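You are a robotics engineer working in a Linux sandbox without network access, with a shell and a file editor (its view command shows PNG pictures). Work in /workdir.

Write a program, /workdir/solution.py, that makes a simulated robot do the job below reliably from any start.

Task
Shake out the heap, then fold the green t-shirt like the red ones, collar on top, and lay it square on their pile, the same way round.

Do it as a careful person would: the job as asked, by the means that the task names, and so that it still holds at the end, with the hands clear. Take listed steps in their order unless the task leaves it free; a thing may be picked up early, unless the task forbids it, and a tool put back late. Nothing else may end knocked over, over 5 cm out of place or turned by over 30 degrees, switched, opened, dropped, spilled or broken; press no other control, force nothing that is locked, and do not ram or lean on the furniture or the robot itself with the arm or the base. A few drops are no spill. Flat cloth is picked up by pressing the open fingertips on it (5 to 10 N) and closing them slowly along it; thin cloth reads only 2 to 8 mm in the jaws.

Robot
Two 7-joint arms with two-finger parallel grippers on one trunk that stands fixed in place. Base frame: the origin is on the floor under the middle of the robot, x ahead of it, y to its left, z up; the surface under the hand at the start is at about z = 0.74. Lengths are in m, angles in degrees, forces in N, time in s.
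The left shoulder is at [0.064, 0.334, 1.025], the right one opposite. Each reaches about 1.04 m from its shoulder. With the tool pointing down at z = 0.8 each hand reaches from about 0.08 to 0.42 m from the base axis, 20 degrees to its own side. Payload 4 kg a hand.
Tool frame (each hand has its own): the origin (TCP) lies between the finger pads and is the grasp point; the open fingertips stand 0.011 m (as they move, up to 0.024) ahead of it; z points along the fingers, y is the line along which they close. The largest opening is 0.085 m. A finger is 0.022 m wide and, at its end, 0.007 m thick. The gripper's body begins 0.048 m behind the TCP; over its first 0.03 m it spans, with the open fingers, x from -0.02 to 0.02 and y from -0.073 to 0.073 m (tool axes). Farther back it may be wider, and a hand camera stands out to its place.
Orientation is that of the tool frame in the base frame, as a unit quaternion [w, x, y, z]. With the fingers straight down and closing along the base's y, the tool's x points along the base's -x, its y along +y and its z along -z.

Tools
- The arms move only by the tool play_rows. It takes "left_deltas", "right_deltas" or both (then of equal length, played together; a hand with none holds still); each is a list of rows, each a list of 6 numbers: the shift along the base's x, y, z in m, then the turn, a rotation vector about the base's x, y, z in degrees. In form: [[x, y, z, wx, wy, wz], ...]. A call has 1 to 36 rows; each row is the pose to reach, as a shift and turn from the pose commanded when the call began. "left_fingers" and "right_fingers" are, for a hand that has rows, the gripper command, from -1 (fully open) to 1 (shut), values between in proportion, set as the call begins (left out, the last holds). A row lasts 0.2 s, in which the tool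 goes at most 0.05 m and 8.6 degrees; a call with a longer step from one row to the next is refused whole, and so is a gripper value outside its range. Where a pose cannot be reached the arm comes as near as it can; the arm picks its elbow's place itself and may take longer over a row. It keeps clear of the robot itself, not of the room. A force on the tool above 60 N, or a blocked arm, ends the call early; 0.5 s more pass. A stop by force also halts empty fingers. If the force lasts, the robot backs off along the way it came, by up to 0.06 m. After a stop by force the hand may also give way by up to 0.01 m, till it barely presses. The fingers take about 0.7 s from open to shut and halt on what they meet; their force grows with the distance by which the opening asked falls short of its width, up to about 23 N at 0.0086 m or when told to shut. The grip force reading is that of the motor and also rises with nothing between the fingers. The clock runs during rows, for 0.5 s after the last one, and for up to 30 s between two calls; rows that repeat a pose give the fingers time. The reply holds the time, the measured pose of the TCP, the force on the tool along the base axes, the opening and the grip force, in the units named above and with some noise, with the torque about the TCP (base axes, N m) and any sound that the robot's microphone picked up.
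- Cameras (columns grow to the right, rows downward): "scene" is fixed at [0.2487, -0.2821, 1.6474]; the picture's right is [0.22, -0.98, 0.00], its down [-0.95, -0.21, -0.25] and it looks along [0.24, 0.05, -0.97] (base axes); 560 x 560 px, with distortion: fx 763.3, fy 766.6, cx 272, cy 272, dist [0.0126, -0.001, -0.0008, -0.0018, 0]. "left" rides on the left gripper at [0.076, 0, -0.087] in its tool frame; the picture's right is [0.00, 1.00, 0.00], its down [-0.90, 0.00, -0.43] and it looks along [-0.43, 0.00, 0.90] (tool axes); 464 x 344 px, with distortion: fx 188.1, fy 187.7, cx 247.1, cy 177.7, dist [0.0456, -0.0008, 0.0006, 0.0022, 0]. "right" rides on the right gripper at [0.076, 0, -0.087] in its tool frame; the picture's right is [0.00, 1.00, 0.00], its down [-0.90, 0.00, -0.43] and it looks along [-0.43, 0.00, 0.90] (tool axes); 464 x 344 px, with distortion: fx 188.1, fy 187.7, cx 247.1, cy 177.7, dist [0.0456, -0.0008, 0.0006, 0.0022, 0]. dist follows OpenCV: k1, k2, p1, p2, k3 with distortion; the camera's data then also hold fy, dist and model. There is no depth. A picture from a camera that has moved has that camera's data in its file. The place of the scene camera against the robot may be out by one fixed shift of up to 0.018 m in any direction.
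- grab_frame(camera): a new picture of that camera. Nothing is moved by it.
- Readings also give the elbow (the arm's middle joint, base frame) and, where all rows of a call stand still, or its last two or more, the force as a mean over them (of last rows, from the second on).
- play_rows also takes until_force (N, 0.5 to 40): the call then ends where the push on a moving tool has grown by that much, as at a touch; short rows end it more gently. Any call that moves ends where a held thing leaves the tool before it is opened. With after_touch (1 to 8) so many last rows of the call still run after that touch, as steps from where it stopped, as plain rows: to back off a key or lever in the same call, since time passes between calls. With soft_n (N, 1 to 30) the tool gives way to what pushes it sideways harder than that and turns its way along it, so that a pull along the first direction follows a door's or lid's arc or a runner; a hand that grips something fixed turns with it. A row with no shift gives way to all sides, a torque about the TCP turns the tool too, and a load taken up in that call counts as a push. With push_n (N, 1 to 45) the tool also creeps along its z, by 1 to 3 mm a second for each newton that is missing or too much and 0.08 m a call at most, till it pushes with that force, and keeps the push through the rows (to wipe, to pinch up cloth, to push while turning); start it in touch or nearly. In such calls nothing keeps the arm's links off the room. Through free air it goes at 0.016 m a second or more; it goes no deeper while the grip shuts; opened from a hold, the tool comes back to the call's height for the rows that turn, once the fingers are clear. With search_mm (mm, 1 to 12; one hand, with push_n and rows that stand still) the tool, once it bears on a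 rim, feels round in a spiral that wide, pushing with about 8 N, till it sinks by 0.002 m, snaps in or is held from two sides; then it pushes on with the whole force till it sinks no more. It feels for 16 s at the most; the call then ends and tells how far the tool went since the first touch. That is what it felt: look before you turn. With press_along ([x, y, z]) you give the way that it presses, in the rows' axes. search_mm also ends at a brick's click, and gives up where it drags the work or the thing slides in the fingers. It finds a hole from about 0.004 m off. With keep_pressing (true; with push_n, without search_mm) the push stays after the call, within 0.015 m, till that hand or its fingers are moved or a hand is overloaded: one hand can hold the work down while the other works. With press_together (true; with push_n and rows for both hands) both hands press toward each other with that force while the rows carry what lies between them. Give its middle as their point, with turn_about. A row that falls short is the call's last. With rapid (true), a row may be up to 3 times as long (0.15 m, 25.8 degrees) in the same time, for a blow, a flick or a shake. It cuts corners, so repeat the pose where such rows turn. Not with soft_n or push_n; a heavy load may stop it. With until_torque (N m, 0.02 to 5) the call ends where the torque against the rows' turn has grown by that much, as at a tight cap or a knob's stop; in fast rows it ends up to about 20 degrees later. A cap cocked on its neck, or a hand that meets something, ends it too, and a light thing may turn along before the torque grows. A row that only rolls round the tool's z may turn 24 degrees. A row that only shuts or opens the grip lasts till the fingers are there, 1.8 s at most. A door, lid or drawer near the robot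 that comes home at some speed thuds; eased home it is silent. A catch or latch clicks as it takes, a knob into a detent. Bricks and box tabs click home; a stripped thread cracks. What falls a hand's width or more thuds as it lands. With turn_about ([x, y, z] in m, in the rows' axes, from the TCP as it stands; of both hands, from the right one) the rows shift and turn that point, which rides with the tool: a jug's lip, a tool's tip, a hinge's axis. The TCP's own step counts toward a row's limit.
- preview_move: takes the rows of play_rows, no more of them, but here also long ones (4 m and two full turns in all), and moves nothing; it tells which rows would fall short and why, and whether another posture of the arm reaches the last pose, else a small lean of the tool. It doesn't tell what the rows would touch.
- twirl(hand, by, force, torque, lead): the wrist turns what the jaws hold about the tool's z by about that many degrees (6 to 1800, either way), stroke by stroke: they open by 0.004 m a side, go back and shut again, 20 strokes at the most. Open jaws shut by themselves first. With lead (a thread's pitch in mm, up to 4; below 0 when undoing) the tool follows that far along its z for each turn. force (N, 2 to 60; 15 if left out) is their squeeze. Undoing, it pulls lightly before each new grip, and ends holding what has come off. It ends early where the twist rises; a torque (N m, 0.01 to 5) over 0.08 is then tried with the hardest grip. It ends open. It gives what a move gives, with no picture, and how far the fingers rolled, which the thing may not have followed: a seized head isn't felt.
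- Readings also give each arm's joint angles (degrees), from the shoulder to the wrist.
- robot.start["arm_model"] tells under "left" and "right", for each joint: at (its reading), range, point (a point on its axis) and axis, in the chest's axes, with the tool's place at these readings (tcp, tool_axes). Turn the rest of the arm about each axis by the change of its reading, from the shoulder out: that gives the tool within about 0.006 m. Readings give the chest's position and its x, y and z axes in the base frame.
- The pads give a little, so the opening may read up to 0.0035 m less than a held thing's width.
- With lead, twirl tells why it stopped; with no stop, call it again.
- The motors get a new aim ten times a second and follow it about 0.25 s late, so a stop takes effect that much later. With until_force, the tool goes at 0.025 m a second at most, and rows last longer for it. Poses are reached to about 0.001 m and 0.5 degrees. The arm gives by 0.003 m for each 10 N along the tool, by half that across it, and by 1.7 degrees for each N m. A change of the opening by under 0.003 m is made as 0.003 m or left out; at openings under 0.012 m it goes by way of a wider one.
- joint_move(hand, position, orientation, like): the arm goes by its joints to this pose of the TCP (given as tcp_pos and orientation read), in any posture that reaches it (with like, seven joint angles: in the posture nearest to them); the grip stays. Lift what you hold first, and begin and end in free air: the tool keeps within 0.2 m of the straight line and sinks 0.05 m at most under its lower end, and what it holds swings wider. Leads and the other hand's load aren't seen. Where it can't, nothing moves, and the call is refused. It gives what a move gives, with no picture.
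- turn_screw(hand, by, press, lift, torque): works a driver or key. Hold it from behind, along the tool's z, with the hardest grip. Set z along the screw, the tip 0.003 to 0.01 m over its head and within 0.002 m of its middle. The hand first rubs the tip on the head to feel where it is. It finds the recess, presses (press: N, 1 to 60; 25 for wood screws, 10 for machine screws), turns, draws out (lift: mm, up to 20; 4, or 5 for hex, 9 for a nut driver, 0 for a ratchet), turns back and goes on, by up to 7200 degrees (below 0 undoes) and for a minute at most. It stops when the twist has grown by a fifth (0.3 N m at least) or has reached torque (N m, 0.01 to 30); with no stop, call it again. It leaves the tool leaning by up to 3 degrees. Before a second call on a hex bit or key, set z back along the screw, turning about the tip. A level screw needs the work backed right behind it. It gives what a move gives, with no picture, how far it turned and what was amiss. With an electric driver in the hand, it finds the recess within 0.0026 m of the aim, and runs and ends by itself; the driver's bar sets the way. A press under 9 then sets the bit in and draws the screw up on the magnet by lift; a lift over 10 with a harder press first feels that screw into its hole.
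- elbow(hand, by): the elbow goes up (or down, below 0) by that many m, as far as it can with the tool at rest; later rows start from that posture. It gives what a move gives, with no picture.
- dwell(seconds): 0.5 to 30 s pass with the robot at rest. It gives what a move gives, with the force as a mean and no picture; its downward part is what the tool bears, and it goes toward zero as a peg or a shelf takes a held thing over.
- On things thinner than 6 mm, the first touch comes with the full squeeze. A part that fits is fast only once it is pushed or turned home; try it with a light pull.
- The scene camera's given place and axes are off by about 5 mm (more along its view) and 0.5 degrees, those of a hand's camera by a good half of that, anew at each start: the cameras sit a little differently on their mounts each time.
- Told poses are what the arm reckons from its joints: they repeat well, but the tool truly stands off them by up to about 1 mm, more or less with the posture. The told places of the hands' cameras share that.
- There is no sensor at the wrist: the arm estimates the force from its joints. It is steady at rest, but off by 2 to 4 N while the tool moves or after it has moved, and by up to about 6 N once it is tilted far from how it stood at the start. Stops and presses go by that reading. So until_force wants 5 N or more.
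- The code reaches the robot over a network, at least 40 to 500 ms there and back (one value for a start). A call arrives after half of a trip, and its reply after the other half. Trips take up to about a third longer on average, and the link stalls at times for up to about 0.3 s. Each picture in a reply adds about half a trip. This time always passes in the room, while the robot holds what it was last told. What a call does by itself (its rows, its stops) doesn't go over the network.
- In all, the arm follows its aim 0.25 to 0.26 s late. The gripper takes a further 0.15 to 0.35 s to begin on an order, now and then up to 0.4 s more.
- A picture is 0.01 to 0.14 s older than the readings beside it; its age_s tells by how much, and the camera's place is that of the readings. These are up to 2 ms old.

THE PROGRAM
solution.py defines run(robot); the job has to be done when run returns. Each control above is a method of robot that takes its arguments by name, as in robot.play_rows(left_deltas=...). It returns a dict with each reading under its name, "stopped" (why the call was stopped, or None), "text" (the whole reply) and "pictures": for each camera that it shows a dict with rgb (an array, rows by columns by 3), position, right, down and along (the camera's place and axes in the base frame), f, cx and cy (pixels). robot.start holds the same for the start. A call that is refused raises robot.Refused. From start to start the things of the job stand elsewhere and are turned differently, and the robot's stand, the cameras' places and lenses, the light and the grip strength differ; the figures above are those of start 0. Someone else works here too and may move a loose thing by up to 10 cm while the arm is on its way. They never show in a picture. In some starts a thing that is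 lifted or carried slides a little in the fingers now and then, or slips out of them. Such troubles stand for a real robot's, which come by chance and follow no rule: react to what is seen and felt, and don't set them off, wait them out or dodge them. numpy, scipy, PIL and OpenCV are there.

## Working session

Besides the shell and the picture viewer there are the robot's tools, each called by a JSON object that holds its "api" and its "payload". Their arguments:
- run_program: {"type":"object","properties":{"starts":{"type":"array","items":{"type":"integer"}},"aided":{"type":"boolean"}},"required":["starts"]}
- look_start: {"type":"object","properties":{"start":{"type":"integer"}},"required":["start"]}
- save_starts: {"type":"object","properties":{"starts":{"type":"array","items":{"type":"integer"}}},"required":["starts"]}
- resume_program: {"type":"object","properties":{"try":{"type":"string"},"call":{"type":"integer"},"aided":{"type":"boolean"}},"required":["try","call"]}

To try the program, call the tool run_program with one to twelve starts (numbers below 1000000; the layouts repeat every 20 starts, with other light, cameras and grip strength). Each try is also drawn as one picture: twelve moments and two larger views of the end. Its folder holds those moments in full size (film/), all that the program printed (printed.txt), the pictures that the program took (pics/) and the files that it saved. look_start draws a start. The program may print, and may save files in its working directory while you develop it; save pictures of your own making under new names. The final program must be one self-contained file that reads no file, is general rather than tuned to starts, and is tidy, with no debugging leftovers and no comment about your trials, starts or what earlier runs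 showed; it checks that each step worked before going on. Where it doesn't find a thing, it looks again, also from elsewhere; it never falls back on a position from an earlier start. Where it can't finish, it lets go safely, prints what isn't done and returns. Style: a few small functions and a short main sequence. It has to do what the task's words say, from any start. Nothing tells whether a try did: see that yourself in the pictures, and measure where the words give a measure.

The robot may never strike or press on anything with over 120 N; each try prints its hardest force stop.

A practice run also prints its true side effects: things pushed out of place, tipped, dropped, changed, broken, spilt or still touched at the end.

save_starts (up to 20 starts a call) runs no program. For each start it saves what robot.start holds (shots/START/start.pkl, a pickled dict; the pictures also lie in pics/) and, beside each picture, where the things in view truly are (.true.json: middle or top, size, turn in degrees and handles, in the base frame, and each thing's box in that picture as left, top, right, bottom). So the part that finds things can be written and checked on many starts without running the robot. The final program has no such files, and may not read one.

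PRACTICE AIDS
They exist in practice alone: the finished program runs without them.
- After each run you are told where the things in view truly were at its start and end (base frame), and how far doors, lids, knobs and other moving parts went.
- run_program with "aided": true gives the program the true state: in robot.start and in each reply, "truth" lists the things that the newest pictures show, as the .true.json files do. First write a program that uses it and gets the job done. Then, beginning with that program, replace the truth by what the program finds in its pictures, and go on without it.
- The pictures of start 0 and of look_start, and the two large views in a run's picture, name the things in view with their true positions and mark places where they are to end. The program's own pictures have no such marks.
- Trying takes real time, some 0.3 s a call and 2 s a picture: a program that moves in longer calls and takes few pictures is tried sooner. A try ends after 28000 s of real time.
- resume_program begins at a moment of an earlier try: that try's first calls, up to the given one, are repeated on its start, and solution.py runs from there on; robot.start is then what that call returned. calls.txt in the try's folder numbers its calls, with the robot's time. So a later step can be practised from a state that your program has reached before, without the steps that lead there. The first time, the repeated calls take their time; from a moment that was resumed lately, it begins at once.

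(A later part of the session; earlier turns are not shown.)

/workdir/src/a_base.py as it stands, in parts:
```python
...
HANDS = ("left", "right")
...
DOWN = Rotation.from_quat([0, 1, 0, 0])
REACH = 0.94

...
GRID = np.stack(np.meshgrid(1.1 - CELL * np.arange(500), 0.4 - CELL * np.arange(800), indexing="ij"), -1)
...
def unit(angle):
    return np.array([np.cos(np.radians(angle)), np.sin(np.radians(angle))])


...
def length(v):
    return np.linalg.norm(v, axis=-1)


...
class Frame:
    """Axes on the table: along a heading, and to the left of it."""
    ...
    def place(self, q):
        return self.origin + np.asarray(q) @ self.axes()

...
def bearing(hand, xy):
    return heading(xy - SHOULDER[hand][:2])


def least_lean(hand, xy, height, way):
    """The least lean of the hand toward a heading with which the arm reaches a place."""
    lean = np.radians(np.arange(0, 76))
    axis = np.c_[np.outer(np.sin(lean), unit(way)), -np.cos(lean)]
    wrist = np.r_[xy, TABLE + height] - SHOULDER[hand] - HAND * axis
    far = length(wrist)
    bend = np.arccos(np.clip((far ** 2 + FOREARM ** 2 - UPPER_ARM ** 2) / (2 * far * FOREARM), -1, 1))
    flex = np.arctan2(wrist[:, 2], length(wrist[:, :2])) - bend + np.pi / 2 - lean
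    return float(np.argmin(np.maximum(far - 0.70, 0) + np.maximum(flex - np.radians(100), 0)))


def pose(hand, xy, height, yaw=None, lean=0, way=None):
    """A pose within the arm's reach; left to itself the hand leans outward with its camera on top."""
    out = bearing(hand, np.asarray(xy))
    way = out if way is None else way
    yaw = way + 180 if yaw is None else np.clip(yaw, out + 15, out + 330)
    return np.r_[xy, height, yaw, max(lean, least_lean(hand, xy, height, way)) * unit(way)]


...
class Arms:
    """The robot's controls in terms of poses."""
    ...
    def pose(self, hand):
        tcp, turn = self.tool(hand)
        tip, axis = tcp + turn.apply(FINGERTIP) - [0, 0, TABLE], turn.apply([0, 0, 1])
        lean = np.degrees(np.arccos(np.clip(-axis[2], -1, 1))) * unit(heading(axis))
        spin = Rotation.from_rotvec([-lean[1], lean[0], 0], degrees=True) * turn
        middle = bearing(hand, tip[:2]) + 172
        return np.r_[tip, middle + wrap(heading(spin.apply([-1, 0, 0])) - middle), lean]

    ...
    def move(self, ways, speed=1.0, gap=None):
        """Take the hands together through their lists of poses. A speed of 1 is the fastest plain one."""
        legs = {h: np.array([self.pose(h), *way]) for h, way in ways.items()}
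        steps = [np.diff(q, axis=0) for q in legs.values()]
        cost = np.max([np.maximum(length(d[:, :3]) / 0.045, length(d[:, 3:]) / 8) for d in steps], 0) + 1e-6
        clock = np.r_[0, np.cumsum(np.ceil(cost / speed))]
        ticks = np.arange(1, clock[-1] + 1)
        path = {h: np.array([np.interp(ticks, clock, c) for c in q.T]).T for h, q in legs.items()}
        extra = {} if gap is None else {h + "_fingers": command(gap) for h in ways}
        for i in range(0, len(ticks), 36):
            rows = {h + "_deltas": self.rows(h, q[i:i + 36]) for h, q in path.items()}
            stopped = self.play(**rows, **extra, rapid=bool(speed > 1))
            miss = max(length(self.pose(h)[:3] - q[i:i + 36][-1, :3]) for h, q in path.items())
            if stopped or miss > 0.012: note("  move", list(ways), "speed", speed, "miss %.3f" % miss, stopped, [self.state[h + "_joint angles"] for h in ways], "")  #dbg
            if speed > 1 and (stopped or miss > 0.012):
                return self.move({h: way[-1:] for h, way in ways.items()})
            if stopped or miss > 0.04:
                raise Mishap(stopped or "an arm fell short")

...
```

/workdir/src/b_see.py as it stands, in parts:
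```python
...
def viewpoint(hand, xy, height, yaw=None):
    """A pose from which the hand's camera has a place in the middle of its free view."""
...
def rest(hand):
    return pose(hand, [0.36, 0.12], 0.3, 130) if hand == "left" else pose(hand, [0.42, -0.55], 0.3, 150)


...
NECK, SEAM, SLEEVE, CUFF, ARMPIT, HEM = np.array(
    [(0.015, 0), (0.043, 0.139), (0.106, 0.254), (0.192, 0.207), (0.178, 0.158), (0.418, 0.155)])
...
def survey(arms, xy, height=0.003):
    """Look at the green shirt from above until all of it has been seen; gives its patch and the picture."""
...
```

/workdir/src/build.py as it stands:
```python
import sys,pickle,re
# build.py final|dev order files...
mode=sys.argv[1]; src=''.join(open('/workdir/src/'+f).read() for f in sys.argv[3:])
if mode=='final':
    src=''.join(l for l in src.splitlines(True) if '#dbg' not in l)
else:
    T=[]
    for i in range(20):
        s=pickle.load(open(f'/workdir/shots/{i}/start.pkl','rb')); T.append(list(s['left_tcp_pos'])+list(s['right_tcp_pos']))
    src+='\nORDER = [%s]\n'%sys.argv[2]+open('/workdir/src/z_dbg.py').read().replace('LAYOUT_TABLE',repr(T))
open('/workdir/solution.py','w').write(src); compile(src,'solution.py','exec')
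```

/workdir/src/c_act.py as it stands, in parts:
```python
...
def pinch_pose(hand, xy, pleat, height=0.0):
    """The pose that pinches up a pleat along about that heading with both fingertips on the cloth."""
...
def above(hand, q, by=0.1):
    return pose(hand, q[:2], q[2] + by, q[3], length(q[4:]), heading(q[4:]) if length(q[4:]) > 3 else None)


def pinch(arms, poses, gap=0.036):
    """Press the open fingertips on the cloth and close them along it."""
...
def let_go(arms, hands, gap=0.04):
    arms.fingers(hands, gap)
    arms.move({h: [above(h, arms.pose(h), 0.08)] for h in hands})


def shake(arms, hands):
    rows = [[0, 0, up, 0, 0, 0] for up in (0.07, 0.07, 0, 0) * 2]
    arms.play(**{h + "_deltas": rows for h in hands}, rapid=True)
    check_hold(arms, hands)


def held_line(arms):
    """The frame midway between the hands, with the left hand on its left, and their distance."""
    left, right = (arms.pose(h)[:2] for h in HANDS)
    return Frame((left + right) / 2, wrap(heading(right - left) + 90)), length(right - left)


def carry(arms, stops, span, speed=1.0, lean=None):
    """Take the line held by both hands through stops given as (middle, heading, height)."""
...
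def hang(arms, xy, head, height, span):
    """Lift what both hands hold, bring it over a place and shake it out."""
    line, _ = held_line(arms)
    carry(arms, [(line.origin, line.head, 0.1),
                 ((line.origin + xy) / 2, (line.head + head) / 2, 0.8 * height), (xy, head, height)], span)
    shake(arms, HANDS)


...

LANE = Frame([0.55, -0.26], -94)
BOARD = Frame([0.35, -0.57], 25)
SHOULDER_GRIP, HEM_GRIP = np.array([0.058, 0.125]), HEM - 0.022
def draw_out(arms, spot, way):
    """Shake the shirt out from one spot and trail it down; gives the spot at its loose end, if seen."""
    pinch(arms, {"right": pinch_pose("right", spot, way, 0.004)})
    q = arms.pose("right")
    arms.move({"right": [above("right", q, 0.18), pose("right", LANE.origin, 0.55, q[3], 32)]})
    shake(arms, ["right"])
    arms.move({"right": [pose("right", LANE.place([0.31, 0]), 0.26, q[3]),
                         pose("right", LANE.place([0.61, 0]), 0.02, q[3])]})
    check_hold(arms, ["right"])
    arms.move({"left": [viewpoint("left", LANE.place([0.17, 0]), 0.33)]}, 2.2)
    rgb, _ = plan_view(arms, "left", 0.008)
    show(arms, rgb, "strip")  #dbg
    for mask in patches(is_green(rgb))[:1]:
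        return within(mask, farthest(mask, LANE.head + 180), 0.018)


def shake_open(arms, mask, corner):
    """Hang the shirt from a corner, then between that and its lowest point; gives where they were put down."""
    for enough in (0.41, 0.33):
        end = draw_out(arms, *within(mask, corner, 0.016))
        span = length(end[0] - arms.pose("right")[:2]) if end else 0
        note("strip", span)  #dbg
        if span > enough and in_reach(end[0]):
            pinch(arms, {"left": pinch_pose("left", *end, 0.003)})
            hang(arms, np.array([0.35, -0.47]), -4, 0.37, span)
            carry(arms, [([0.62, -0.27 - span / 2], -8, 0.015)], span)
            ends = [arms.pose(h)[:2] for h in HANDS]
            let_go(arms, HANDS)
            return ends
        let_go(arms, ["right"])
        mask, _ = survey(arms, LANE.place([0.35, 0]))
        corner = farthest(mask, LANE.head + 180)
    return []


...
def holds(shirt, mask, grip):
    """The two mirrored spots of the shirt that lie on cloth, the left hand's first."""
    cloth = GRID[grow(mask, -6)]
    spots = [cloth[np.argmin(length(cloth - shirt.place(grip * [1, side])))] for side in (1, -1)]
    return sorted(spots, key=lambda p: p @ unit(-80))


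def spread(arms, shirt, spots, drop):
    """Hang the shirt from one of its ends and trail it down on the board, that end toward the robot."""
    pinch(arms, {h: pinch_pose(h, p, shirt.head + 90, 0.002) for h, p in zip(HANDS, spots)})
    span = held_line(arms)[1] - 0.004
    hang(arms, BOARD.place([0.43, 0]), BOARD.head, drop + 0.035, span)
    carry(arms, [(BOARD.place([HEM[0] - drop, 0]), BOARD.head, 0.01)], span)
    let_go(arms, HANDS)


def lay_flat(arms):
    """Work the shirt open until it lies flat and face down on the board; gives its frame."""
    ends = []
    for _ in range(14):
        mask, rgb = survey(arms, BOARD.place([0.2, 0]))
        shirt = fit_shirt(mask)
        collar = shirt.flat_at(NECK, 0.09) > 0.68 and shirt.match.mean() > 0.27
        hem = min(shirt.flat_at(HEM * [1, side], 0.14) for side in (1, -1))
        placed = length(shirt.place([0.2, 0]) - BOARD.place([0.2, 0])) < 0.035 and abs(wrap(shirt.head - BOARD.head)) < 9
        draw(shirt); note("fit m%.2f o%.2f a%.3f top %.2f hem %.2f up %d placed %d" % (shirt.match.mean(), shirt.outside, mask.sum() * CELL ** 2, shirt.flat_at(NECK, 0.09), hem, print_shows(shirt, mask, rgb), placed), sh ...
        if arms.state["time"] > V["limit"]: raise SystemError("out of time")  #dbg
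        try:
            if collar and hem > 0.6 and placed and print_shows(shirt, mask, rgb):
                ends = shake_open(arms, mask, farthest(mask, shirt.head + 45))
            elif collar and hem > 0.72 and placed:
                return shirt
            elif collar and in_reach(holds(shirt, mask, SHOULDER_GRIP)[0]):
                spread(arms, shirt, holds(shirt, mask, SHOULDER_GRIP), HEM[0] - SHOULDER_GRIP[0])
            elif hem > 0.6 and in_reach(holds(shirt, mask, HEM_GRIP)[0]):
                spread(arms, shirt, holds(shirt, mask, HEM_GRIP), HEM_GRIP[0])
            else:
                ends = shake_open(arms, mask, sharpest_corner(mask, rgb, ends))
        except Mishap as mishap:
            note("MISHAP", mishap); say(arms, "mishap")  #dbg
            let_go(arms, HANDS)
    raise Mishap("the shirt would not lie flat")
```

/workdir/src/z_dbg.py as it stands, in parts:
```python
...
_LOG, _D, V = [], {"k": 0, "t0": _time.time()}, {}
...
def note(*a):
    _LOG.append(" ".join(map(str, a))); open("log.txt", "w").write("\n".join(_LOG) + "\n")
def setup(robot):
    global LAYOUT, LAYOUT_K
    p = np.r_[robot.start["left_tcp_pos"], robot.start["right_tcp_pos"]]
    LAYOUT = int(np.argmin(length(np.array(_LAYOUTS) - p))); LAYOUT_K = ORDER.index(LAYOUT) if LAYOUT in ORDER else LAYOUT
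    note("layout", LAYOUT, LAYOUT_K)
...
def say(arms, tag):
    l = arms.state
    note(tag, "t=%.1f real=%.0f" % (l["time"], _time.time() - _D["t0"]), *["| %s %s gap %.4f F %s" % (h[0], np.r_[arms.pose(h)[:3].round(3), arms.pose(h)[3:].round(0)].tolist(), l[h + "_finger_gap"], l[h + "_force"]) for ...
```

View /tmp/a.png

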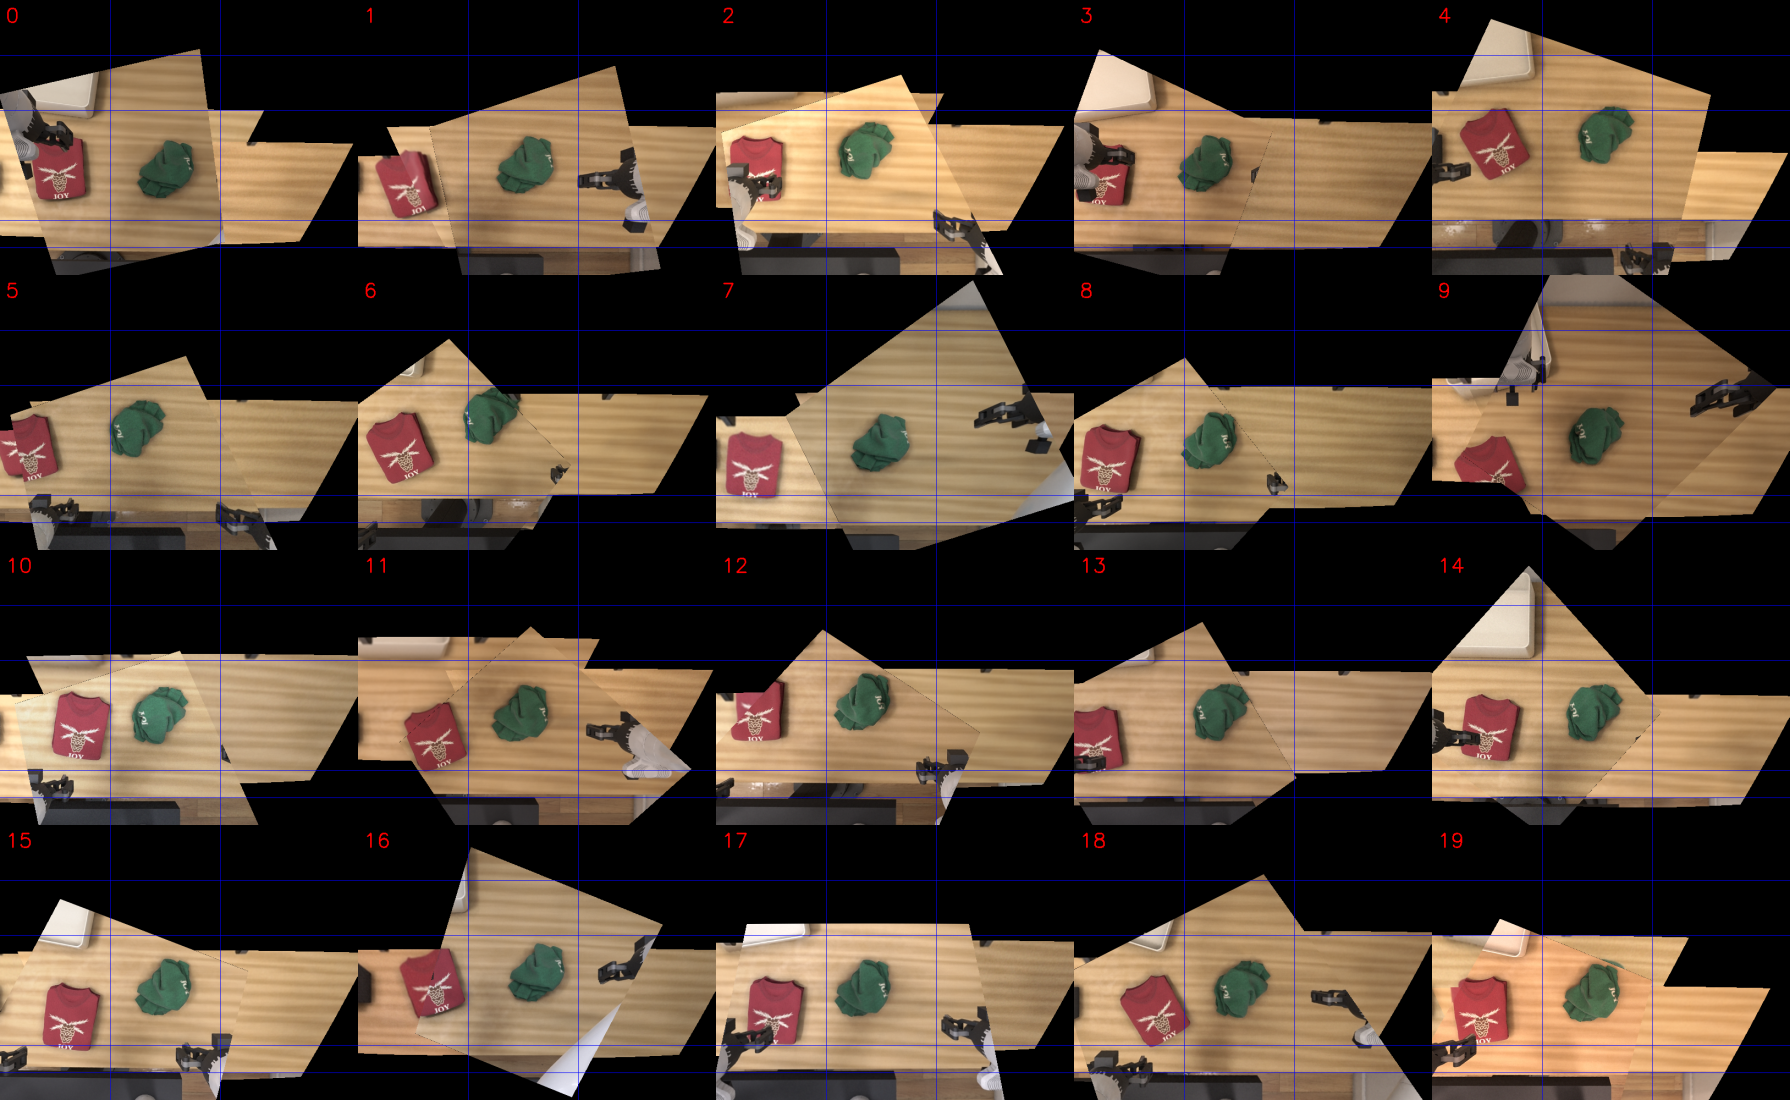

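```bash
cd /workdir/src; python - <<'E'
import re
a=open('a_base.py').read()
a=a.replace("REACH = 0.94","REACH = 0.925").replace("np.maximum(far - 0.70, 0)","np.maximum(far - 0.678, 0)")
a=a.replace('''[self.state[h + "_joint angles"] for h in ways], "")  #dbg''','''[self.state[h + "_joint angles"] for h in ways], self.state["text"].split("time:")[0][:400].replace("\\n", " "))  #dbg''')
open('a_base.py','w').write(a)
c=open('c_act.py').read()
c=c.replace('''    rows = [[0, 0, up, 0, 0, 0] for up in (0.07, 0.07, 0, 0) * 2]''','''    rows = [[0, 0, -dip, 0, 0, 0] for dip in (0.06, 0.06, 0, 0) * 2]''')
c=c.replace("LANE = Frame([0.55, -0.26], -94)","LANE = Frame([0.51, -0.26], -94)")
c=c.replace('pose("right", LANE.origin, 0.55, q[3], 32)','pose("right", LANE.origin, 0.58, q[3], 32)')
c=c.replace('''LANE.place([0.31, 0]), 0.26''','''LANE.place([0.29, 0]), 0.26''').replace("LANE.place([0.61, 0]), 0.02","LANE.place([0.57, 0]), 0.02")
c=c.replace("for enough in (0.41, 0.33):","for enough in (0.39, 1, 0.33):")
c=c.replace("hang(arms, np.array([0.35, -0.47]), -4, 0.37, span)","hang(arms, np.array([0.35, -0.47]), -4, 0.41, span)")
i=c.index("def spread("); j=c.index("def lay_flat(")
c=c[:i]+'''def spread(arms, shirt, spots, drop, start, end):
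    """Hang the shirt from one of its ends and trail it down along the board."""
    pinch(arms, {h: pinch_pose(h, p, shirt.head + 90, 0.002) for h, p in zip(HANDS, spots)})
    span = held_line(arms)[1] + V["stretch"]
    hang(arms, BOARD.place([0.2, 0]), BOARD.head, drop + 0.08, span)
    say(arms, "hung")  #dbg
    carry(arms, [(BOARD.place([d, 0]), BOARD.head, height)
                 for d, height in np.linspace([start, drop + 0.025], [end, 0.01], 4)], span)
    say(arms, "laid")  #dbg
    let_go(arms, HANDS)


'''+c[j:]
c=c.replace("spread(arms, shirt, holds(shirt, mask, SHOULDER_GRIP), HEM[0] - SHOULDER_GRIP[0])","spread(arms, shirt, holds(shirt, mask, SHOULDER_GRIP), HEM[0] - SHOULDER_GRIP[0], 0.45, 0.05)")
c=c.replace("spread(arms, shirt, holds(shirt, mask, HEM_GRIP), HEM_GRIP[0])","spread(arms, shirt, holds(shirt, mask, HEM_GRIP), HEM_GRIP[0], -0.01, 0.41)")
open('c_act.py','w').write(c)
z=open('z_dbg.py').read()
z=z.replace('''l[h + "_finger_gap"], l[h + "_force"]) for h in HANDS])''','''l[h + "_finger_gap"], l[h + "_force"]) for h in HANDS], *([np.round(l[h + "_joint angles"]).astype(int).tolist() for h in HANDS] if V.get("joints") else []))''')
open('z_dbg.py','w').write(z)
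E
cat > p_phantom.py <<'E'

def check_hold(arms, hands): pass
def reset(arms, hand, swivel):
    q = np.array(arms.state[hand + "_joint angles"]); tcp = np.array(arms.state[hand + "_tcp_pos"])
    like = q.copy(); b = bearing(hand, tcp[:2]) * (1 if hand == "right" else -1)
    like[0] = b - swivel; like[2] = -swivel; like[4] = swivel; like[1] = abs(q[1])
    try: arms.state = arms.robot.joint_move(hand=hand, position=list(tcp), orientation=arms.state[hand + "_orientation"], like=like.tolist())
    except arms.robot.Refused as e: note("refused", e)
    note("reset", hand, q, like.round(0), arms.state[hand + "_joint angles"], arms.state["time"])
def attempt(arms, tag, f):
    note("=====", tag)
    arms.move({"left": [rest("left")], "right": [viewpoint("right", BOARD.place([0.2, 0]), 0.44, 180)]}, 2.2)
    if V["swivel"] is not None: reset(arms, "right", V["swivel"]); reset(arms, "left", 0)
    try: f()
    except Mishap as e:
        note("MISHAP", e); say(arms, "mishap")
        try: let_go(arms, HANDS)
        except Mishap: pass
def run(robot):
    arms = Arms(robot); setup(robot); V.update(stretch=0, joints=1, swivel=(None, 0, 30)[LAYOUT_K % 3])
    mask, rgb = survey(arms, BOARD.place([0.2, 0]))
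    pinch(arms, {"right": pinch_pose("right", GRID[mask].mean(0), 0, 0.04)})
    q = arms.pose("right")
    arms.move({"right": [above("right", q, 0.25), pose("right", [0.6, -0.95], 0.3), pose("right", [0.6, -1.0], 0.06)]}); let_go(arms, ["right"])
    note(arms.state["text"])
    def sp(o, h, grip, *a):
        s = Frame(o, h); spread(arms, s, sorted([s.place(grip * [1, k]) for k in (1, -1)], key=lambda p: p @ unit(-80)), *a)
    attempt(arms, "S1", lambda: sp([0.446, -0.627], 40, SHOULDER_GRIP, 0.36, 0.45, 0.05))
    attempt(arms, "S2", lambda: sp([0.46, -0.363], 311, SHOULDER_GRIP, 0.36, 0.45, 0.05))
    attempt(arms, "H1", lambda: sp([0.767, -0.5], 175, HEM_GRIP, 0.396, -0.01, 0.41))
    attempt(arms, "H2", lambda: sp(BOARD.origin, BOARD.head, HEM_GRIP, 0.396, -0.04, 0.41))
    def diag():
        pinch(arms, {"right": pinch_pose("right", np.array([0.5, -0.4]), 30, 0.004)}); q = arms.pose("right")
        arms.move({"right": [above("right", q, 0.18), pose("right", LANE.origin, 0.58, q[3], 32)]}); shake(arms, ["right"]); say(arms, "shaken")
        arms.move({"right": [pose("right", LANE.place([0.29, 0]), 0.26, q[3]), pose("right", LANE.place([0.57, 0]), 0.02, q[3])]})
        arms.move({"left": [viewpoint("left", LANE.place([0.17, 0]), 0.33)]}, 2.2)
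        pinch(arms, {"left": pinch_pose("left", np.array([0.6, -0.41]), -100, 0.003)}); span = held_line(arms)[1]
        hang(arms, np.array([0.35, -0.47]), -4, 0.41, span); say(arms, "hung")
        carry(arms, [([0.62, -0.27 - span / 2], -8, 0.015)], span); say(arms, "laid"); let_go(arms, HANDS)
    attempt(arms, "diag", diag)
    def pair(frame, d, half, height):
        return {"left": pose("left", frame.place([d, half]), height, lean=32, way=frame.head - 90),
                "right": pose("right", frame.place([d, -half]), height, frame.head + 90)}
    def halve():
        pinch(arms, pair(BOARD, 0.41, 0.065, 0.003))
        carry(arms, [(xy, BOARD.head, z + 0.014) for xy, z in arc(BOARD.place([0.41, 0]), BOARD.place([0.05, 0]))], 0.13, lean=32); say(arms, "halved")
        let_go(arms, HANDS, 0.03)
    attempt(arms, "halve", halve)
    def transfer(s, pile):
        bundle = Frame(BOARD.place([0.12, 0]), BOARD.head); L = 0.222; top = 0.1
        pinch(arms, pair(bundle, s * (L / 2 - (0.015 if s > 0 else 0.04)), 0.065, 0.008), 0.04)
        carry(arms, [(bundle.place([0, 0]), bundle.head, 0.12), (bundle.place([-s * 0.08, 0]), bundle.head, L + 0.08)], 0.13, lean=32); say(arms, "hung")
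        carry(arms, [(pile.place([s * 0.12, 0]), pile.head, L + 0.09), (pile.place([s * 0.12, 0]), pile.head, top + L - 0.045)], 0.13, lean=32); say(arms, "over")
        carry(arms, [(pile.place([-s * (0.1145 - (0.012 if s > 0 else 0.035)), 0]), pile.head, top)], 0.13, 0.7, lean=32); say(arms, "laid")
        let_go(arms, HANDS)
    for s in (1, -1):
        for pile in (Frame([0.58, -0.047], 28), Frame([0.377, -0.014], 25), Frame([0.485, 0.107], 15), Frame([0.41, 0.07], -10), Frame([0.56, 0.1], -10)):
            attempt(arms, "transfer %d %s" % (s, pile.origin), lambda: transfer(s, pile))
def arc(start, end, rise=0.85, n=6):
    t = np.linspace(0, np.pi, n + 1)[1:]
    return [((start + end) / 2 + (start - end) / 2 * np.cos(a), rise * length(end - start) / 2 * np.sin(a)) for a in t]
E
python build.py dev 0,1,2 a_base.py b_see.py c_act.py p_phantom.py
```

```text
(no output)
```

{"api": "run_program", "payload": {"starts": [0,1,2], "aided": true}}

```text
start 0: the program ran to its end; ended at 403 s after 171 calls; force stops 0; side effects: none; picture: runs/012_start0/film.png
truly, at the start (base frame, m): green t-shirt middle [0.492, -0.402, 0.77], its own corners (two of the hem, then the upper outer ends) [[0.562, -0.394, 0.742], [0.507, -0.401, 0.741], [0.455, -0.301, 0.741], [0.551, -0.478, 0.741]], the middle of its top edge [0.405, -0.376, 0.744], 20% lying open; folded red t-shirt middle [0.497, -0.013, 0.771], turned -83.0 degrees; folded red t-shirt middle [0.509, -0.004, 0.75], turned -86.0 degrees
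truly, at the end (base frame, m): green t-shirt middle [0.609, -0.989, 0.77], its own corners (two of the hem, then the upper outer ends) [[0.646, -0.966, 0.742], [0.618, -0.986, 0.764], [0.625, -0.893, 0.741], [0.703, -1.023, 0.741]], the middle of its top edge [0.589, -1.027, 0.741], 18% lying open; folded red t-shirt middle [0.497, -0.013, 0.771], turned -83.0 degrees; folded red t-shirt middle [0.509, -0.004, 0.75], turned -86.0 degrees; address label middle [0.408, 0.26, 0.815], turned -90.0 degrees; label feeder middle [0.451, 0.26, 0.777], turned -90.0 degrees
truly, parts that move: red mailer right inner wall turns from 90 (shut) to 0 (open) degrees: 0 at the start, 0 to 0 on the way, 0 at the end; red mailer right wall top turns from 90 (shut) to 0 (open) degrees: 0 at the start, 0 to 0 on the way, 0 at the end; red mailer right lid wing turns from 90 (shut) to 0 (open) degrees: 0 at the start, 0 to 0 on the way, 0 at the end; red mailer right outer wall turns from 90 (shut) to 0 (open) degrees: -0 at the start, -0 to -0 on the way, -0 at the end; red mailer right back ear turns from 90 (shut) to 0 (open) degrees: 0 at the start, 0 to 0 on the way, 0 at the end; red mailer lid turns from 90 (shut) to 0 (open) degrees: -0 at the start, -0 to -0 on the way, -0 at the end; red mailer tuck flap turns from 90 (shut) to 0 (open) degrees: -0 at the start, -0 to -0 on the way, -0 at the end

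start 1: the program ran to its end; ended at 465 s after 203 calls; force stops 0; side effects: none; picture: runs/012_start1/film.png
truly, at the start (base frame, m): green t-shirt middle [0.491, -0.403, 0.77], its own corners (two of the hem, then the upper outer ends) [[0.562, -0.395, 0.742], [0.507, -0.401, 0.741], [0.455, -0.301, 0.741], [0.551, -0.478, 0.741]], the middle of its top edge [0.405, -0.376, 0.744], 20% lying open; folded red t-shirt middle [0.429, 0.011, 0.771], turned -70.0 degrees; folded red t-shirt middle [0.437, 0.021, 0.75], turned -73.0 degrees; address label middle [0.408, 0.26, 0.815], turned -90.0 degrees; label feeder middle [0.451, 0.26, 0.777], turned -90.0 degrees
truly, at the end (base frame, m): green t-shirt middle [0.607, -0.997, 0.774], its own corners (two of the hem, then the upper outer ends) [[0.663, -0.991, 0.747], [0.629, -0.965, 0.744], [0.579, -0.931, 0.745], [0.674, -1.01, 0.741]], the middle of its top edge [0.611, -1.003, 0.742], 14% lying open; folded red t-shirt middle [0.429, 0.011, 0.771], turned -70.0 degrees; folded red t-shirt middle [0.437, 0.021, 0.75], turned -73.0 degrees; address label middle [0.408, 0.26, 0.815], turned -90.0 degrees; label feeder middle [0.451, 0.26, 0.777], turned -90.0 degrees
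truly, parts that move: red mailer right inner wall turns from 90 (shut) to 0 (open) degrees: 0 at the start, 0 to 0 on the way, 0 at the end; red mailer right lid wing turns from 90 (shut) to 0 (open) degrees: 0 at the start, 0 to 0 on the way, 0 at the end

start 2: the program ran to its end; ended at 439 s after 203 calls; force stops 0; side effects: none; picture: runs/012_start2/film.png
truly, at the start (base frame, m): green t-shirt middle [0.559, -0.327, 0.77], its own corners (two of the hem, then the upper outer ends) [[0.488, -0.335, 0.742], [0.543, -0.329, 0.741], [0.595, -0.429, 0.741], [0.499, -0.252, 0.741]], the middle of its top edge [0.645, -0.354, 0.744], 20% lying open; folded red t-shirt middle [0.489, 0.053, 0.771], turned -90.0 degrees; folded red t-shirt middle [0.499, 0.055, 0.75], turned -93.0 degrees; address label middle [0.458, 0.31, 0.815], turned -90.0 degrees; label feeder middle [0.501, 0.31, 0.777], turned -90.0 degrees; shirt basket middle [0.844, 0.08, 0.782], turned -83.0 degrees
truly, at the end (base frame, m): green t-shirt middle [0.608, -1.002, 0.771], its own corners (two of the hem, then the upper outer ends) [[0.571, -0.996, 0.741], [0.604, -0.991, 0.78], [0.616, -1.063, 0.745], [0.587, -0.911, 0.741]], the middle of its top edge [0.651, -1.016, 0.741], 17% lying open; folded red t-shirt middle [0.489, 0.053, 0.771], turned -90.0 degrees; folded red t-shirt middle [0.499, 0.055, 0.75], turned -93.0 degrees; address label middle [0.458, 0.31, 0.815], turned -90.0 degrees
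truly, parts that move: red mailer right inner wall turns from 90 (shut) to 0 (open) degrees: 0 at the start, 0 to 0 on the way, 0 at the end; red mailer right lid wing turns from 90 (shut) to 0 (open) degrees: 0 at the start, 0 to 0 on the way, 0 at the end
```

```bash
cd /workdir; sed -n '/^shut/,/=====/p' runs/012_start0/log.txt | head -30 | cut -c1-250 | grep -v "^pressed\|^shut" | head -24; for n in 0 1 2; do echo "#### $n"; grep "^=====\|^  move\|MISHAP\|refused" runs/012_start$n/log.txt | cut -c1-420; done; grep "^reset" runs/012_start2/log.txt | head -4
```

```text
time: 20.7
left_tcp_pos: [0.3598, 0.1197, 1.0635]
left_orientation: [0.001, 0.906, -0.424, 0.002]
left_force: [-0.4, 0.9, 1.6]
left_moment: [-0.05, -0.19, 0.07]
left_finger_gap: 0.0851
left_gripper_force: 0.0
left_joint angles: [42.8, 7.8, 9.3, 94.9, -1.4, 77.2, 16.9]
left_elbow: [0.106, 0.2951, 1.442]
right_tcp_pos: [0.5904, -0.9886, 0.8971]
right_orientation: [0.129, 0.861, -0.411, 0.269]
right_force: [-0.4, 0.4, -1.5]
right_moment: [-0.13, 0.05, 0.01]
right_finger_gap: 0.0399
right_gripper_force: 0.0
right_joint angles: [-54.3, 60.8, -9.4, 44.5, 11.7, 40.5, -5.3]
right_elbow: [0.269, -0.6311, 1.231]
right joints allow a turn about the tool's z of: [190.0, -200.0]
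chest position: [-0.0, 0.0, 1.0249]
chest axes: [[1.0, -0.0001, 0.0], [0.0001, 1.0, 0.0001], [0.0, -0.0001, 1.0]]
===== S1
hung t=38.8 real=176 | l [0.478, -0.372, 0.432, 113.0, 25.0, -43.0] gap 0.0000 F [0.9, 0.4, -2.0] | r [0.584, -0.598, 0.434, 115.0, 16.0, -8.0] gap 0.0000 F [0.4, 1.4, -0.9] [56, 37, -6, 48, 5, 46, 6] [-31, 26, -8, 48, 4, 88, -39]
laid t=44.4 real=181 | l [0.343, -0.436, 0.01, 113.0, 9.0, -25.0] gap 0.0000 F [0.0, -0.8, -0.3] | r [0.449, -0.661, 0.011, 115.0, 0.0, 0.0] gap 0.0000 F [0.2, 1.0, 0.3] [69, 67, -3, 49, 5, 37, -5] [-46, 46, -8, 92, 9, 42, -31]
===== S2
#### 0
===== S1
===== S2
===== H1
===== H2
===== diag
===== halve
===== transfer 1 [ 0.58  -0.047]
===== transfer 1 [ 0.377 -0.014]
===== transfer 1 [0.485 0.107]
  move ['left', 'right'] speed 1.0 miss 0.121 None [[-9.2, 87.4, -151.4, 88.8, -86.5, -117.3, 175.1], [16.1, 33.3, -28.2, 61.6, 16.2, 71.6, -114.7]] 
MISHAP an arm fell short
  move ['left', 'right'] speed 1.0 miss 0.031 None [[-9.0, 80.8, -151.4, 82.5, -89.1, -117.5, 175.2], [19.3, 33.9, -27.0, 45.2, 15.6, 86.6, -112.4]] 
===== transfer 1 [0.41 0.07]
  move ['left', 'right'] speed 1.0 miss 0.217 None [[7.6, 84.6, -141.3, 84.1, -85.2, -106.1, 175.2], [-6.3, 20.6, -31.7, 79.3, 10.7, 83.3, -112.1]] 
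MISHAP an arm fell short
  move ['left', 'right'] speed 1.0 miss 0.070 None [[8.2, 83.7, -142.4, 82.9, -85.1, -107.3, 175.5], [-5.6, 20.1, -31.7, 72.7, 10.3, 90.2, -111.5]] 
===== transfer 1 [0.56 0.1 ]
  move ['left', 'right'] speed 1.0 miss 0.373 None [[-0.3, 89.5, -125.6, 86.9, -88.0, -67.2, 175.3], [-24.1, 20.1, -35.0, 82.0, 8.1, 72.2, -92.3]] 
MISHAP an arm fell short
  move ['left', 'right'] speed 1.0 miss 0.041 None [[3.1, 88.1, -132.7, 83.5, -86.5, -74.2, 175.4], [-22.5, 19.4, -35.2, 68.1, 7.7, 86.4, -92.2]] 
===== transfer -1 [ 0.58  -0.047]
===== transfer -1 [ 0.377 -0.014]
===== transfer -1 [0.485 0.107]
  move ['left', 'right'] speed 0.7 miss 0.076 None [[-22.7, 107.9, -147.7, 112.9, -89.2, -117.5, 175.3], [22.3, 53.8, -41.1, 58.8, 32.9, 77.7, -132.2]] 
MISHAP an arm fell short
===== transfer -1 [0.41 0.07]
  move ['left', 'right'] speed 0.7 miss 0.166 None [[-16.4, 99.6, -152.1, 114.6, -110.6, -117.5, 175.4], [25.1, 29.2, -34.8, 89.7, 17.4, 66.8, -163.0]] 
MISHAP an arm fell short
===== transfer -1 [0.56 0.1 ]
  move ['left', 'right'] speed 1.0 miss 0.193 None [[2.8, 88.3, -152.4, 92.0, -88.1, -117.4, 175.3], [10.9, 22.9, -26.8, 75.2, 10.6, 84.3, -126.5]] 
MISHAP an arm fell short
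  move ['left', 'right'] speed 1.0 miss 0.030 None [[3.0, 81.5, -152.4, 85.7, -90.7, -117.5, 175.2], [12.8, 22.6, -25.9, 60.8, 9.8, 98.3, -125.0]] 
#### 1
===== S1
===== S2
===== H1
===== H2
===== diag
===== halve
===== transfer 1 [ 0.58  -0.047]
===== transfer 1 [ 0.377 -0.014]
===== transfer 1 [0.485 0.107]
  move ['left', 'right'] speed 1.0 miss 0.119 None [[-10.9, 86.6, -149.1, 88.5, -88.3, -114.9, 175.4], [30.3, 30.5, 0.3, 62.5, -2.1, 70.3, -103.3]] 
MISHAP an arm fell short
  move ['left', 'right'] speed 1.0 miss 0.041 None [[-9.2, 82.1, -151.4, 83.1, -88.7, -117.5, 175.4], [30.6, 31.6, 0.8, 46.0, -2.3, 85.7, -103.7]] 
===== transfer 1 [0.41 0.07]
  move ['left', 'right'] speed 1.0 miss 0.228 None [[7.9, 84.3, -139.7, 84.5, -85.1, -104.2, 175.3], [17.5, 17.3, 2.7, 80.8, -0.4, 81.7, -103.4]] 
MISHAP an arm fell short
  move ['left', 'right'] speed 1.0 miss 0.071 None [[8.5, 83.4, -140.6, 83.3, -85.0, -105.2, 175.5], [17.1, 16.7, 2.9, 74.4, -0.9, 88.6, -102.9]] 
===== transfer 1 [0.56 0.1 ]
  move ['left', 'right'] speed 1.0 miss 0.373 None [[-0.6, 89.4, -125.0, 86.9, -88.4, -66.5, 175.6], [0.2, 16.7, 0.0, 83.0, -5.2, 71.6, -81.5]] 
MISHAP an arm fell short
  move ['left', 'right'] speed 1.0 miss 0.040 None [[3.3, 87.8, -132.4, 83.3, -86.2, -74.3, 175.2], [0.4, 16.0, 0.3, 69.3, -5.0, 85.9, -82.6]] 
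===== transfer -1 [ 0.58  -0.047]
===== transfer -1 [ 0.377 -0.014]
===== transfer -1 [0.485 0.107]
  move ['left', 'right'] speed 0.7 miss 0.076 None [[-23.1, 107.5, -147.0, 112.8, -89.4, -116.8, 175.6], [39.5, 47.7, 1.9, 59.9, -1.5, 72.5, -112.4]] 
MISHAP an arm fell short
===== transfer -1 [0.41 0.07]
  move ['left', 'right'] speed 0.7 miss 0.169 None [[-16.2, 99.2, -152.3, 114.8, -111.0, -117.4, 175.3], [40.1, 25.4, -11.2, 90.5, 5.4, 64.6, -152.4]] 
MISHAP an arm fell short
===== transfer -1 [0.56 0.1 ]
  move ['left', 'right'] speed 1.0 miss 0.213 None [[5.2, 88.8, -152.0, 91.8, -85.0, -116.7, 175.1], [31.0, 20.3, 4.9, 76.4, -1.6, 83.1, -116.9]] 
MISHAP an arm fell short
  move ['left', 'right'] speed 1.0 miss 0.040 None [[5.8, 83.5, -152.7, 86.7, -86.8, -117.5, 175.4], [30.9, 20.3, 5.2, 61.8, -1.7, 97.6, -116.9]] 
#### 2
===== S1
===== S2
===== H1
===== H2
===== diag
===== halve
===== transfer 1 [ 0.58  -0.047]
===== transfer 1 [ 0.377 -0.014]
===== transfer 1 [0.485 0.107]
  move ['left', 'right'] speed 1.0 miss 0.114 None [[-10.6, 86.9, -150.3, 88.2, -87.8, -116.5, 174.9], [14.8, 34.1, -31.0, 61.0, 18.2, 72.4, -114.5]] 
MISHAP an arm fell short
  move ['left', 'right'] speed 1.0 miss 0.031 None [[-9.9, 80.5, -151.1, 82.0, -89.6, -117.5, 175.0], [18.2, 34.0, -30.0, 45.6, 17.8, 86.5, -112.7]] 
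===== transfer 1 [0.41 0.07]
  move ['left', 'right'] speed 1.0 miss 0.221 None [[5.0, 82.4, -136.1, 84.3, -89.1, -100.8, 175.2], [-7.2, 20.8, -33.0, 79.4, 11.3, 83.1, -112.9]] 
MISHAP an arm fell short
  move ['left', 'right'] speed 1.0 miss 0.062 None [[5.4, 79.9, -136.3, 81.3, -90.5, -101.6, 175.4], [-6.2, 20.0, -32.5, 72.9, 10.6, 89.9, -112.5]] 
===== transfer 1 [0.56 0.1 ]
  move ['left', 'right'] speed 1.0 miss 0.373 None [[0.5, 90.7, -127.5, 87.5, -85.9, -69.0, 175.0], [-21.6, 19.5, -31.0, 82.1, 6.1, 71.8, -90.7]] 
MISHAP an arm fell short
  move ['left', 'right'] speed 1.0 miss 0.024 None [[3.1, 85.7, -132.3, 82.2, -87.8, -74.1, 175.6], [-20.1, 18.6, -30.8, 68.3, 5.6, 86.1, -91.1]] 
===== transfer -1 [ 0.58  -0.047]
===== transfer -1 [ 0.377 -0.014]
===== transfer -1 [0.485 0.107]
  move ['left', 'right'] speed 0.7 miss 0.078 None [[-22.7, 107.8, -147.8, 113.0, -89.6, -117.3, 175.5], [27.4, 50.7, -26.6, 58.7, 20.9, 75.0, -125.8]] 
MISHAP an arm fell short
===== transfer -1 [0.41 0.07]
  move ['left', 'right'] speed 0.7 miss 0.174 None [[-16.2, 98.8, -152.6, 114.7, -111.7, -117.4, 175.6], [24.6, 29.2, -35.8, 89.9, 18.1, 66.8, -164.8]] 
MISHAP an arm fell short
===== transfer -1 [0.56 0.1 ]
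  move ['left', 'right'] speed 1.0 miss 0.192 None [[2.6, 88.4, -152.5, 92.1, -88.2, -117.2, 175.4], [12.4, 22.4, -24.0, 75.4, 9.3, 84.0, -125.1]] 
MISHAP an arm fell short
  move ['left', 'right'] speed 1.0 miss 0.031 None [[2.8, 81.6, -152.4, 85.7, -90.8, -117.4, 175.3], [14.2, 22.3, -23.2, 60.5, 8.5, 98.4, -123.9]] 
reset right [-39.8  17.4 -33.4  59.6  11.   99.8  10.3] [-48.  17. -30.  60.  30. 100.  10.] [-45.2, 19.2, -43.5, 59.2, 15.2, 100.6, 7.3] 26.4
reset left [55.6  8.2 24.6 94.8 -3.7 78.  19.6] [36.  8.  0. 95.  0. 78. 20.] [37.4, 8.2, 3.4, 94.2, -0.8, 77.9, 16.1] 28.6
reset right [-45.8  20.4 -45.7  58.5  16.4 101.7   6.4] [-49.  20. -30.  58.  30. 102.   6.] [-44.8, 20.0, -43.5, 58.6, 15.4, 101.5, 7.1] 52.9
reset left [29.3  8.2 -6.7 94.2  1.3 77.4 13.8] [36.  8.  0. 94.  0. 77. 14.] [33.6, 8.0, -1.7, 94.3, 0.6, 77.4, 14.7] 54.0
```

```bash
cd /workdir; sed -n '/===== halve/,/===== transfer 1 \[0.41/p' runs/012_start0/log.txt | grep -v "^pressed\|^  move" | sed 's/ real=[0-9]*//; s/gap [0-9.]* F \[[^]]*\]//g' | cut -c1-220; sed -n '/===== S1/,/===== halve/p' runs/012_start0/log.txt | grep -v "^pressed\|^  move" | sed 's/ real=[0-9]*//; s/gap [0-9.]* F \[[^]]*\]//g' | cut -c1-220
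```

```text
===== halve
shut t=175.2 | l [0.695, -0.337, 0.009, 115.0, 23.0, -48.0]  | r [0.749, -0.455, 0.002, 115.0, 4.0, -1.0]  [36, 78, -11, 46, -57, 16, 81] [-2, 67, 25, 46, -26, 66, -43]
halved t=179.6 | l [0.368, -0.49, 0.014, 115.0, 16.0, -35.0]  | r [0.422, -0.608, 0.013, 115.0, 0.0, -0.0]  [80, 72, 28, 50, -40, 27, 16] [-22, 42, 23, 105, -25, 38, -5]
===== transfer 1 [ 0.58  -0.047]
shut t=192.6 | l [0.519, -0.42, 0.011, 115.0, 16.0, -34.0]  | r [0.572, -0.538, 0.004, 115.0, -0.0, -0.0]  [64, 72, 22, 48, -47, 30, 36] [-9, 52, 23, 84, -24, 50, -25]
hung t=195.8 | l [0.359, -0.494, 0.302, 116.0, 20.0, -44.0]  | r [0.415, -0.612, 0.301, 116.0, -0.0, 0.0]  [85, 51, 37, 49, -37, 40, 10] [-18, 21, 31, 79, -11, 83, -16]
over t=200.3 | l [0.655, 0.066, 0.277, 118.0, 15.0, -28.0]  | r [0.716, -0.049, 0.279, 118.0, 18.0, 7.0]  [28, 33, 28, 75, -47, 64, 73] [30, 44, 19, 46, -15, 73, -78]
laid t=203.8 | l [0.459, -0.037, 0.1, 118.0, 15.0, -28.0]  | r [0.52, -0.152, 0.099, 118.0, 0.0, 0.0]  [40, 30, 9, 118, -81, 19, 104] [32, 36, 18, 93, -13, 53, -72]
===== transfer 1 [ 0.377 -0.014]
shut t=215.9 | l [0.517, -0.42, 0.006, 115.0, 16.0, -35.0]  | r [0.573, -0.538, 0.003, 115.0, -0.0, 0.0]  [66, 73, 28, 49, -58, 31, 42] [-28, 52, -10, 82, 11, 48, -51]
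hung t=219.1 | l [0.358, -0.494, 0.302, 114.0, 20.0, -43.0]  | r [0.415, -0.612, 0.301, 114.0, 0.0, -0.0]  [88, 53, 46, 49, -46, 42, 15] [-48, 20, -14, 78, 5, 82, -31]
over t=223.5 | l [0.459, 0.096, 0.277, 114.0, 13.0, -29.0]  | r [0.513, -0.023, 0.278, 114.0, 0.0, -0.0]  [57, 9, 51, 111, -44, 54, 83] [22, 36, -26, 60, 15, 87, -110]
laid t=229.8 | l [0.258, -0.001, 0.101, 115.0, 13.0, -29.0]  | r [0.311, -0.117, 0.101, 114.0, 0.0, -0.0]  [2, 52, -86, 145, -73, -54, 84] [18, 22, -28, 123, 17, 39, -123]
===== transfer 1 [0.485 0.107]
shut t=244.5 | l [0.517, -0.42, 0.01, 115.0, 16.0, -34.0]  | r [0.573, -0.537, 0.005, 115.0, 0.0, -0.0]  [39, 86, -71, 46, -92, -44, 155] [-30, 52, -15, 83, 16, 48, -55]
hung t=247.7 | l [0.36, -0.494, 0.302, 115.0, 20.0, -44.0]  | r [0.415, -0.613, 0.301, 115.0, 0.0, 0.0]  [53, 63, -72, 46, -94, -57, 142] [-52, 21, -19, 78, 7, 82, -33]
MISHAP an arm fell short
mishap t=253.3 | l [0.546, 0.091, 0.31, 107.0, 10.0, -33.0]  | r [0.593, -0.005, 0.312, 106.0, 13.0, 10.0]  [-9, 87, -151, 89, -86, -117, 175] [16, 33, -28, 62, 16, 72, -115]
===== transfer 1 [0.41 0.07]
===== S1
shut t=31.9 | l [0.411, -0.495, 0.007, 128.0, 27.0, -35.0]  | r [0.57, -0.686, 0.0, 130.0, 0.0, 0.0]  [78, 74, 19, 48, 2, 18, -29] [-40, 59, -10, 64, 10, 58, -21]
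hung t=38.8 | l [0.478, -0.372, 0.432, 113.0, 25.0, -43.0]  | r [0.584, -0.598, 0.434, 115.0, 16.0, -8.0]  [56, 37, -6, 48, 5, 46, 6] [-31, 26, -8, 48, 4, 88, -39]
laid t=44.4 | l [0.343, -0.436, 0.01, 113.0, 9.0, -25.0]  | r [0.449, -0.661, 0.011, 115.0, 0.0, 0.0]  [69, 67, -3, 49, 5, 37, -5] [-46, 46, -8, 92, 9, 42, -31]
===== S2
shut t=58.1 | l [0.594, -0.324, 0.007, 93.0, 2.0, -42.0]  | r [0.403, -0.489, 0.0, 221.0, 0.0, -0.0]  [32, 75, -23, 45, -18, 35, 66] [-40, 39, -22, 119, 31, 27, 36]
hung t=65.5 | l [0.476, -0.372, 0.432, 167.0, 25.0, -43.0]  | r [0.585, -0.599, 0.437, 295.0, 16.0, -8.0]  [67, 37, 20, 50, -20, 46, -37] [-48, 33, -53, 46, 32, 93, 127]
laid t=71.1 | l [0.343, -0.434, 0.011, 167.0, 9.0, -24.0]  | r [0.448, -0.663, 0.01, 290.0, -0.0, 0.0]  [76, 68, 18, 48, -24, 41, -44] [-65, 55, -43, 91, 44, 53, 116]
===== H1
shut t=85.1 | l [0.383, -0.333, 0.002, 86.0, -1.0, -13.0]  | r [0.361, -0.599, 0.0, 85.0, -0.0, -0.0]  [62, 67, 4, 47, -13, 57, 40] [-25, 40, 24, 116, -31, 30, -24]
hung t=91.8 | l [0.476, -0.364, 0.474, 116.0, 27.0, -45.0]  | r [0.587, -0.606, 0.474, 115.0, 21.0, -11.0]  [65, 34, 15, 48, -14, 47, 12] [-14, 24, 29, 48, -15, 87, -30]
laid t=97.2 | l [0.665, -0.275, 0.01, 116.0, 23.0, -24.0]  | r [0.778, -0.518, 0.011, 115.0, 10.0, -3.0]  [48, 69, 8, 48, -14, 30, 27] [-6, 68, 26, 45, -27, 61, -39]
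===== H2
shut t=110.3 | l [0.653, -0.283, 0.006, 114.0, 14.0, -32.0]  | r [0.766, -0.523, 0.003, 125.0, 7.0, -10.0]  [40, 71, 0, 47, -28, 33, 46] [-4, 69, 25, 45, -18, 61, -36]
hung t=117.8 | l [0.475, -0.365, 0.47, 113.0, 26.0, -45.0]  | r [0.587, -0.606, 0.469, 125.0, 20.0, -11.0]  [67, 34, 18, 49, -18, 47, 16] [-16, 24, 24, 47, -13, 88, -21]
laid t=122.8 | l [0.666, -0.276, 0.009, 113.0, 23.0, -23.0]  | r [0.778, -0.517, 0.01, 125.0, 10.0, -3.0]  [49, 70, 12, 47, -19, 31, 32] [-8, 67, 21, 45, -23, 60, -31]
===== diag
shut t=133.5 | l [0.36, 0.12, 0.301, 130.0, 0.0, 0.0]  | r [0.5, -0.4, 0.002, 210.0, -0.0, 0.0]  [53, 8, 21, 95, -3, 78, 18] [-6, 41, 5, 106, -6, 33, 45]
shaken t=139.7 | l [0.36, 0.12, 0.301, 130.0, 0.0, 0.0]  | r [0.51, -0.26, 0.581, 210.0, 32.0, 5.0]  [53, 8, 21, 95, -3, 78, 18] [6, 1, -2, 59, -1, 88, 22]
shut t=151.8 | l [0.603, -0.409, 0.008, 106.0, 15.0, -51.0]  | r [0.47, -0.829, 0.02, 210.0, 0.0, -0.0]  [37, 80, -26, 46, -31, 14, 70] [-46, 60, 12, 57, -12, 64, 87]
hung t=157.6 | l [0.363, -0.25, 0.401, 120.0, 11.0, -21.0]  | r [0.335, -0.69, 0.41, 224.0, 1.0, -1.0]  [75, 31, 28, 50, -18, 79, 7] [-45, 19, 13, 60, -4, 100, 100]
laid t=161.2 | l [0.65, -0.273, 0.015, 115.0, 21.0, -21.0]  | r [0.589, -0.708, 0.016, 220.0, 0.0, 0.0]  [52, 69, 19, 47, -27, 37, 32] [-32, 61, 10, 55, -10, 64, 81]
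===== halve
```

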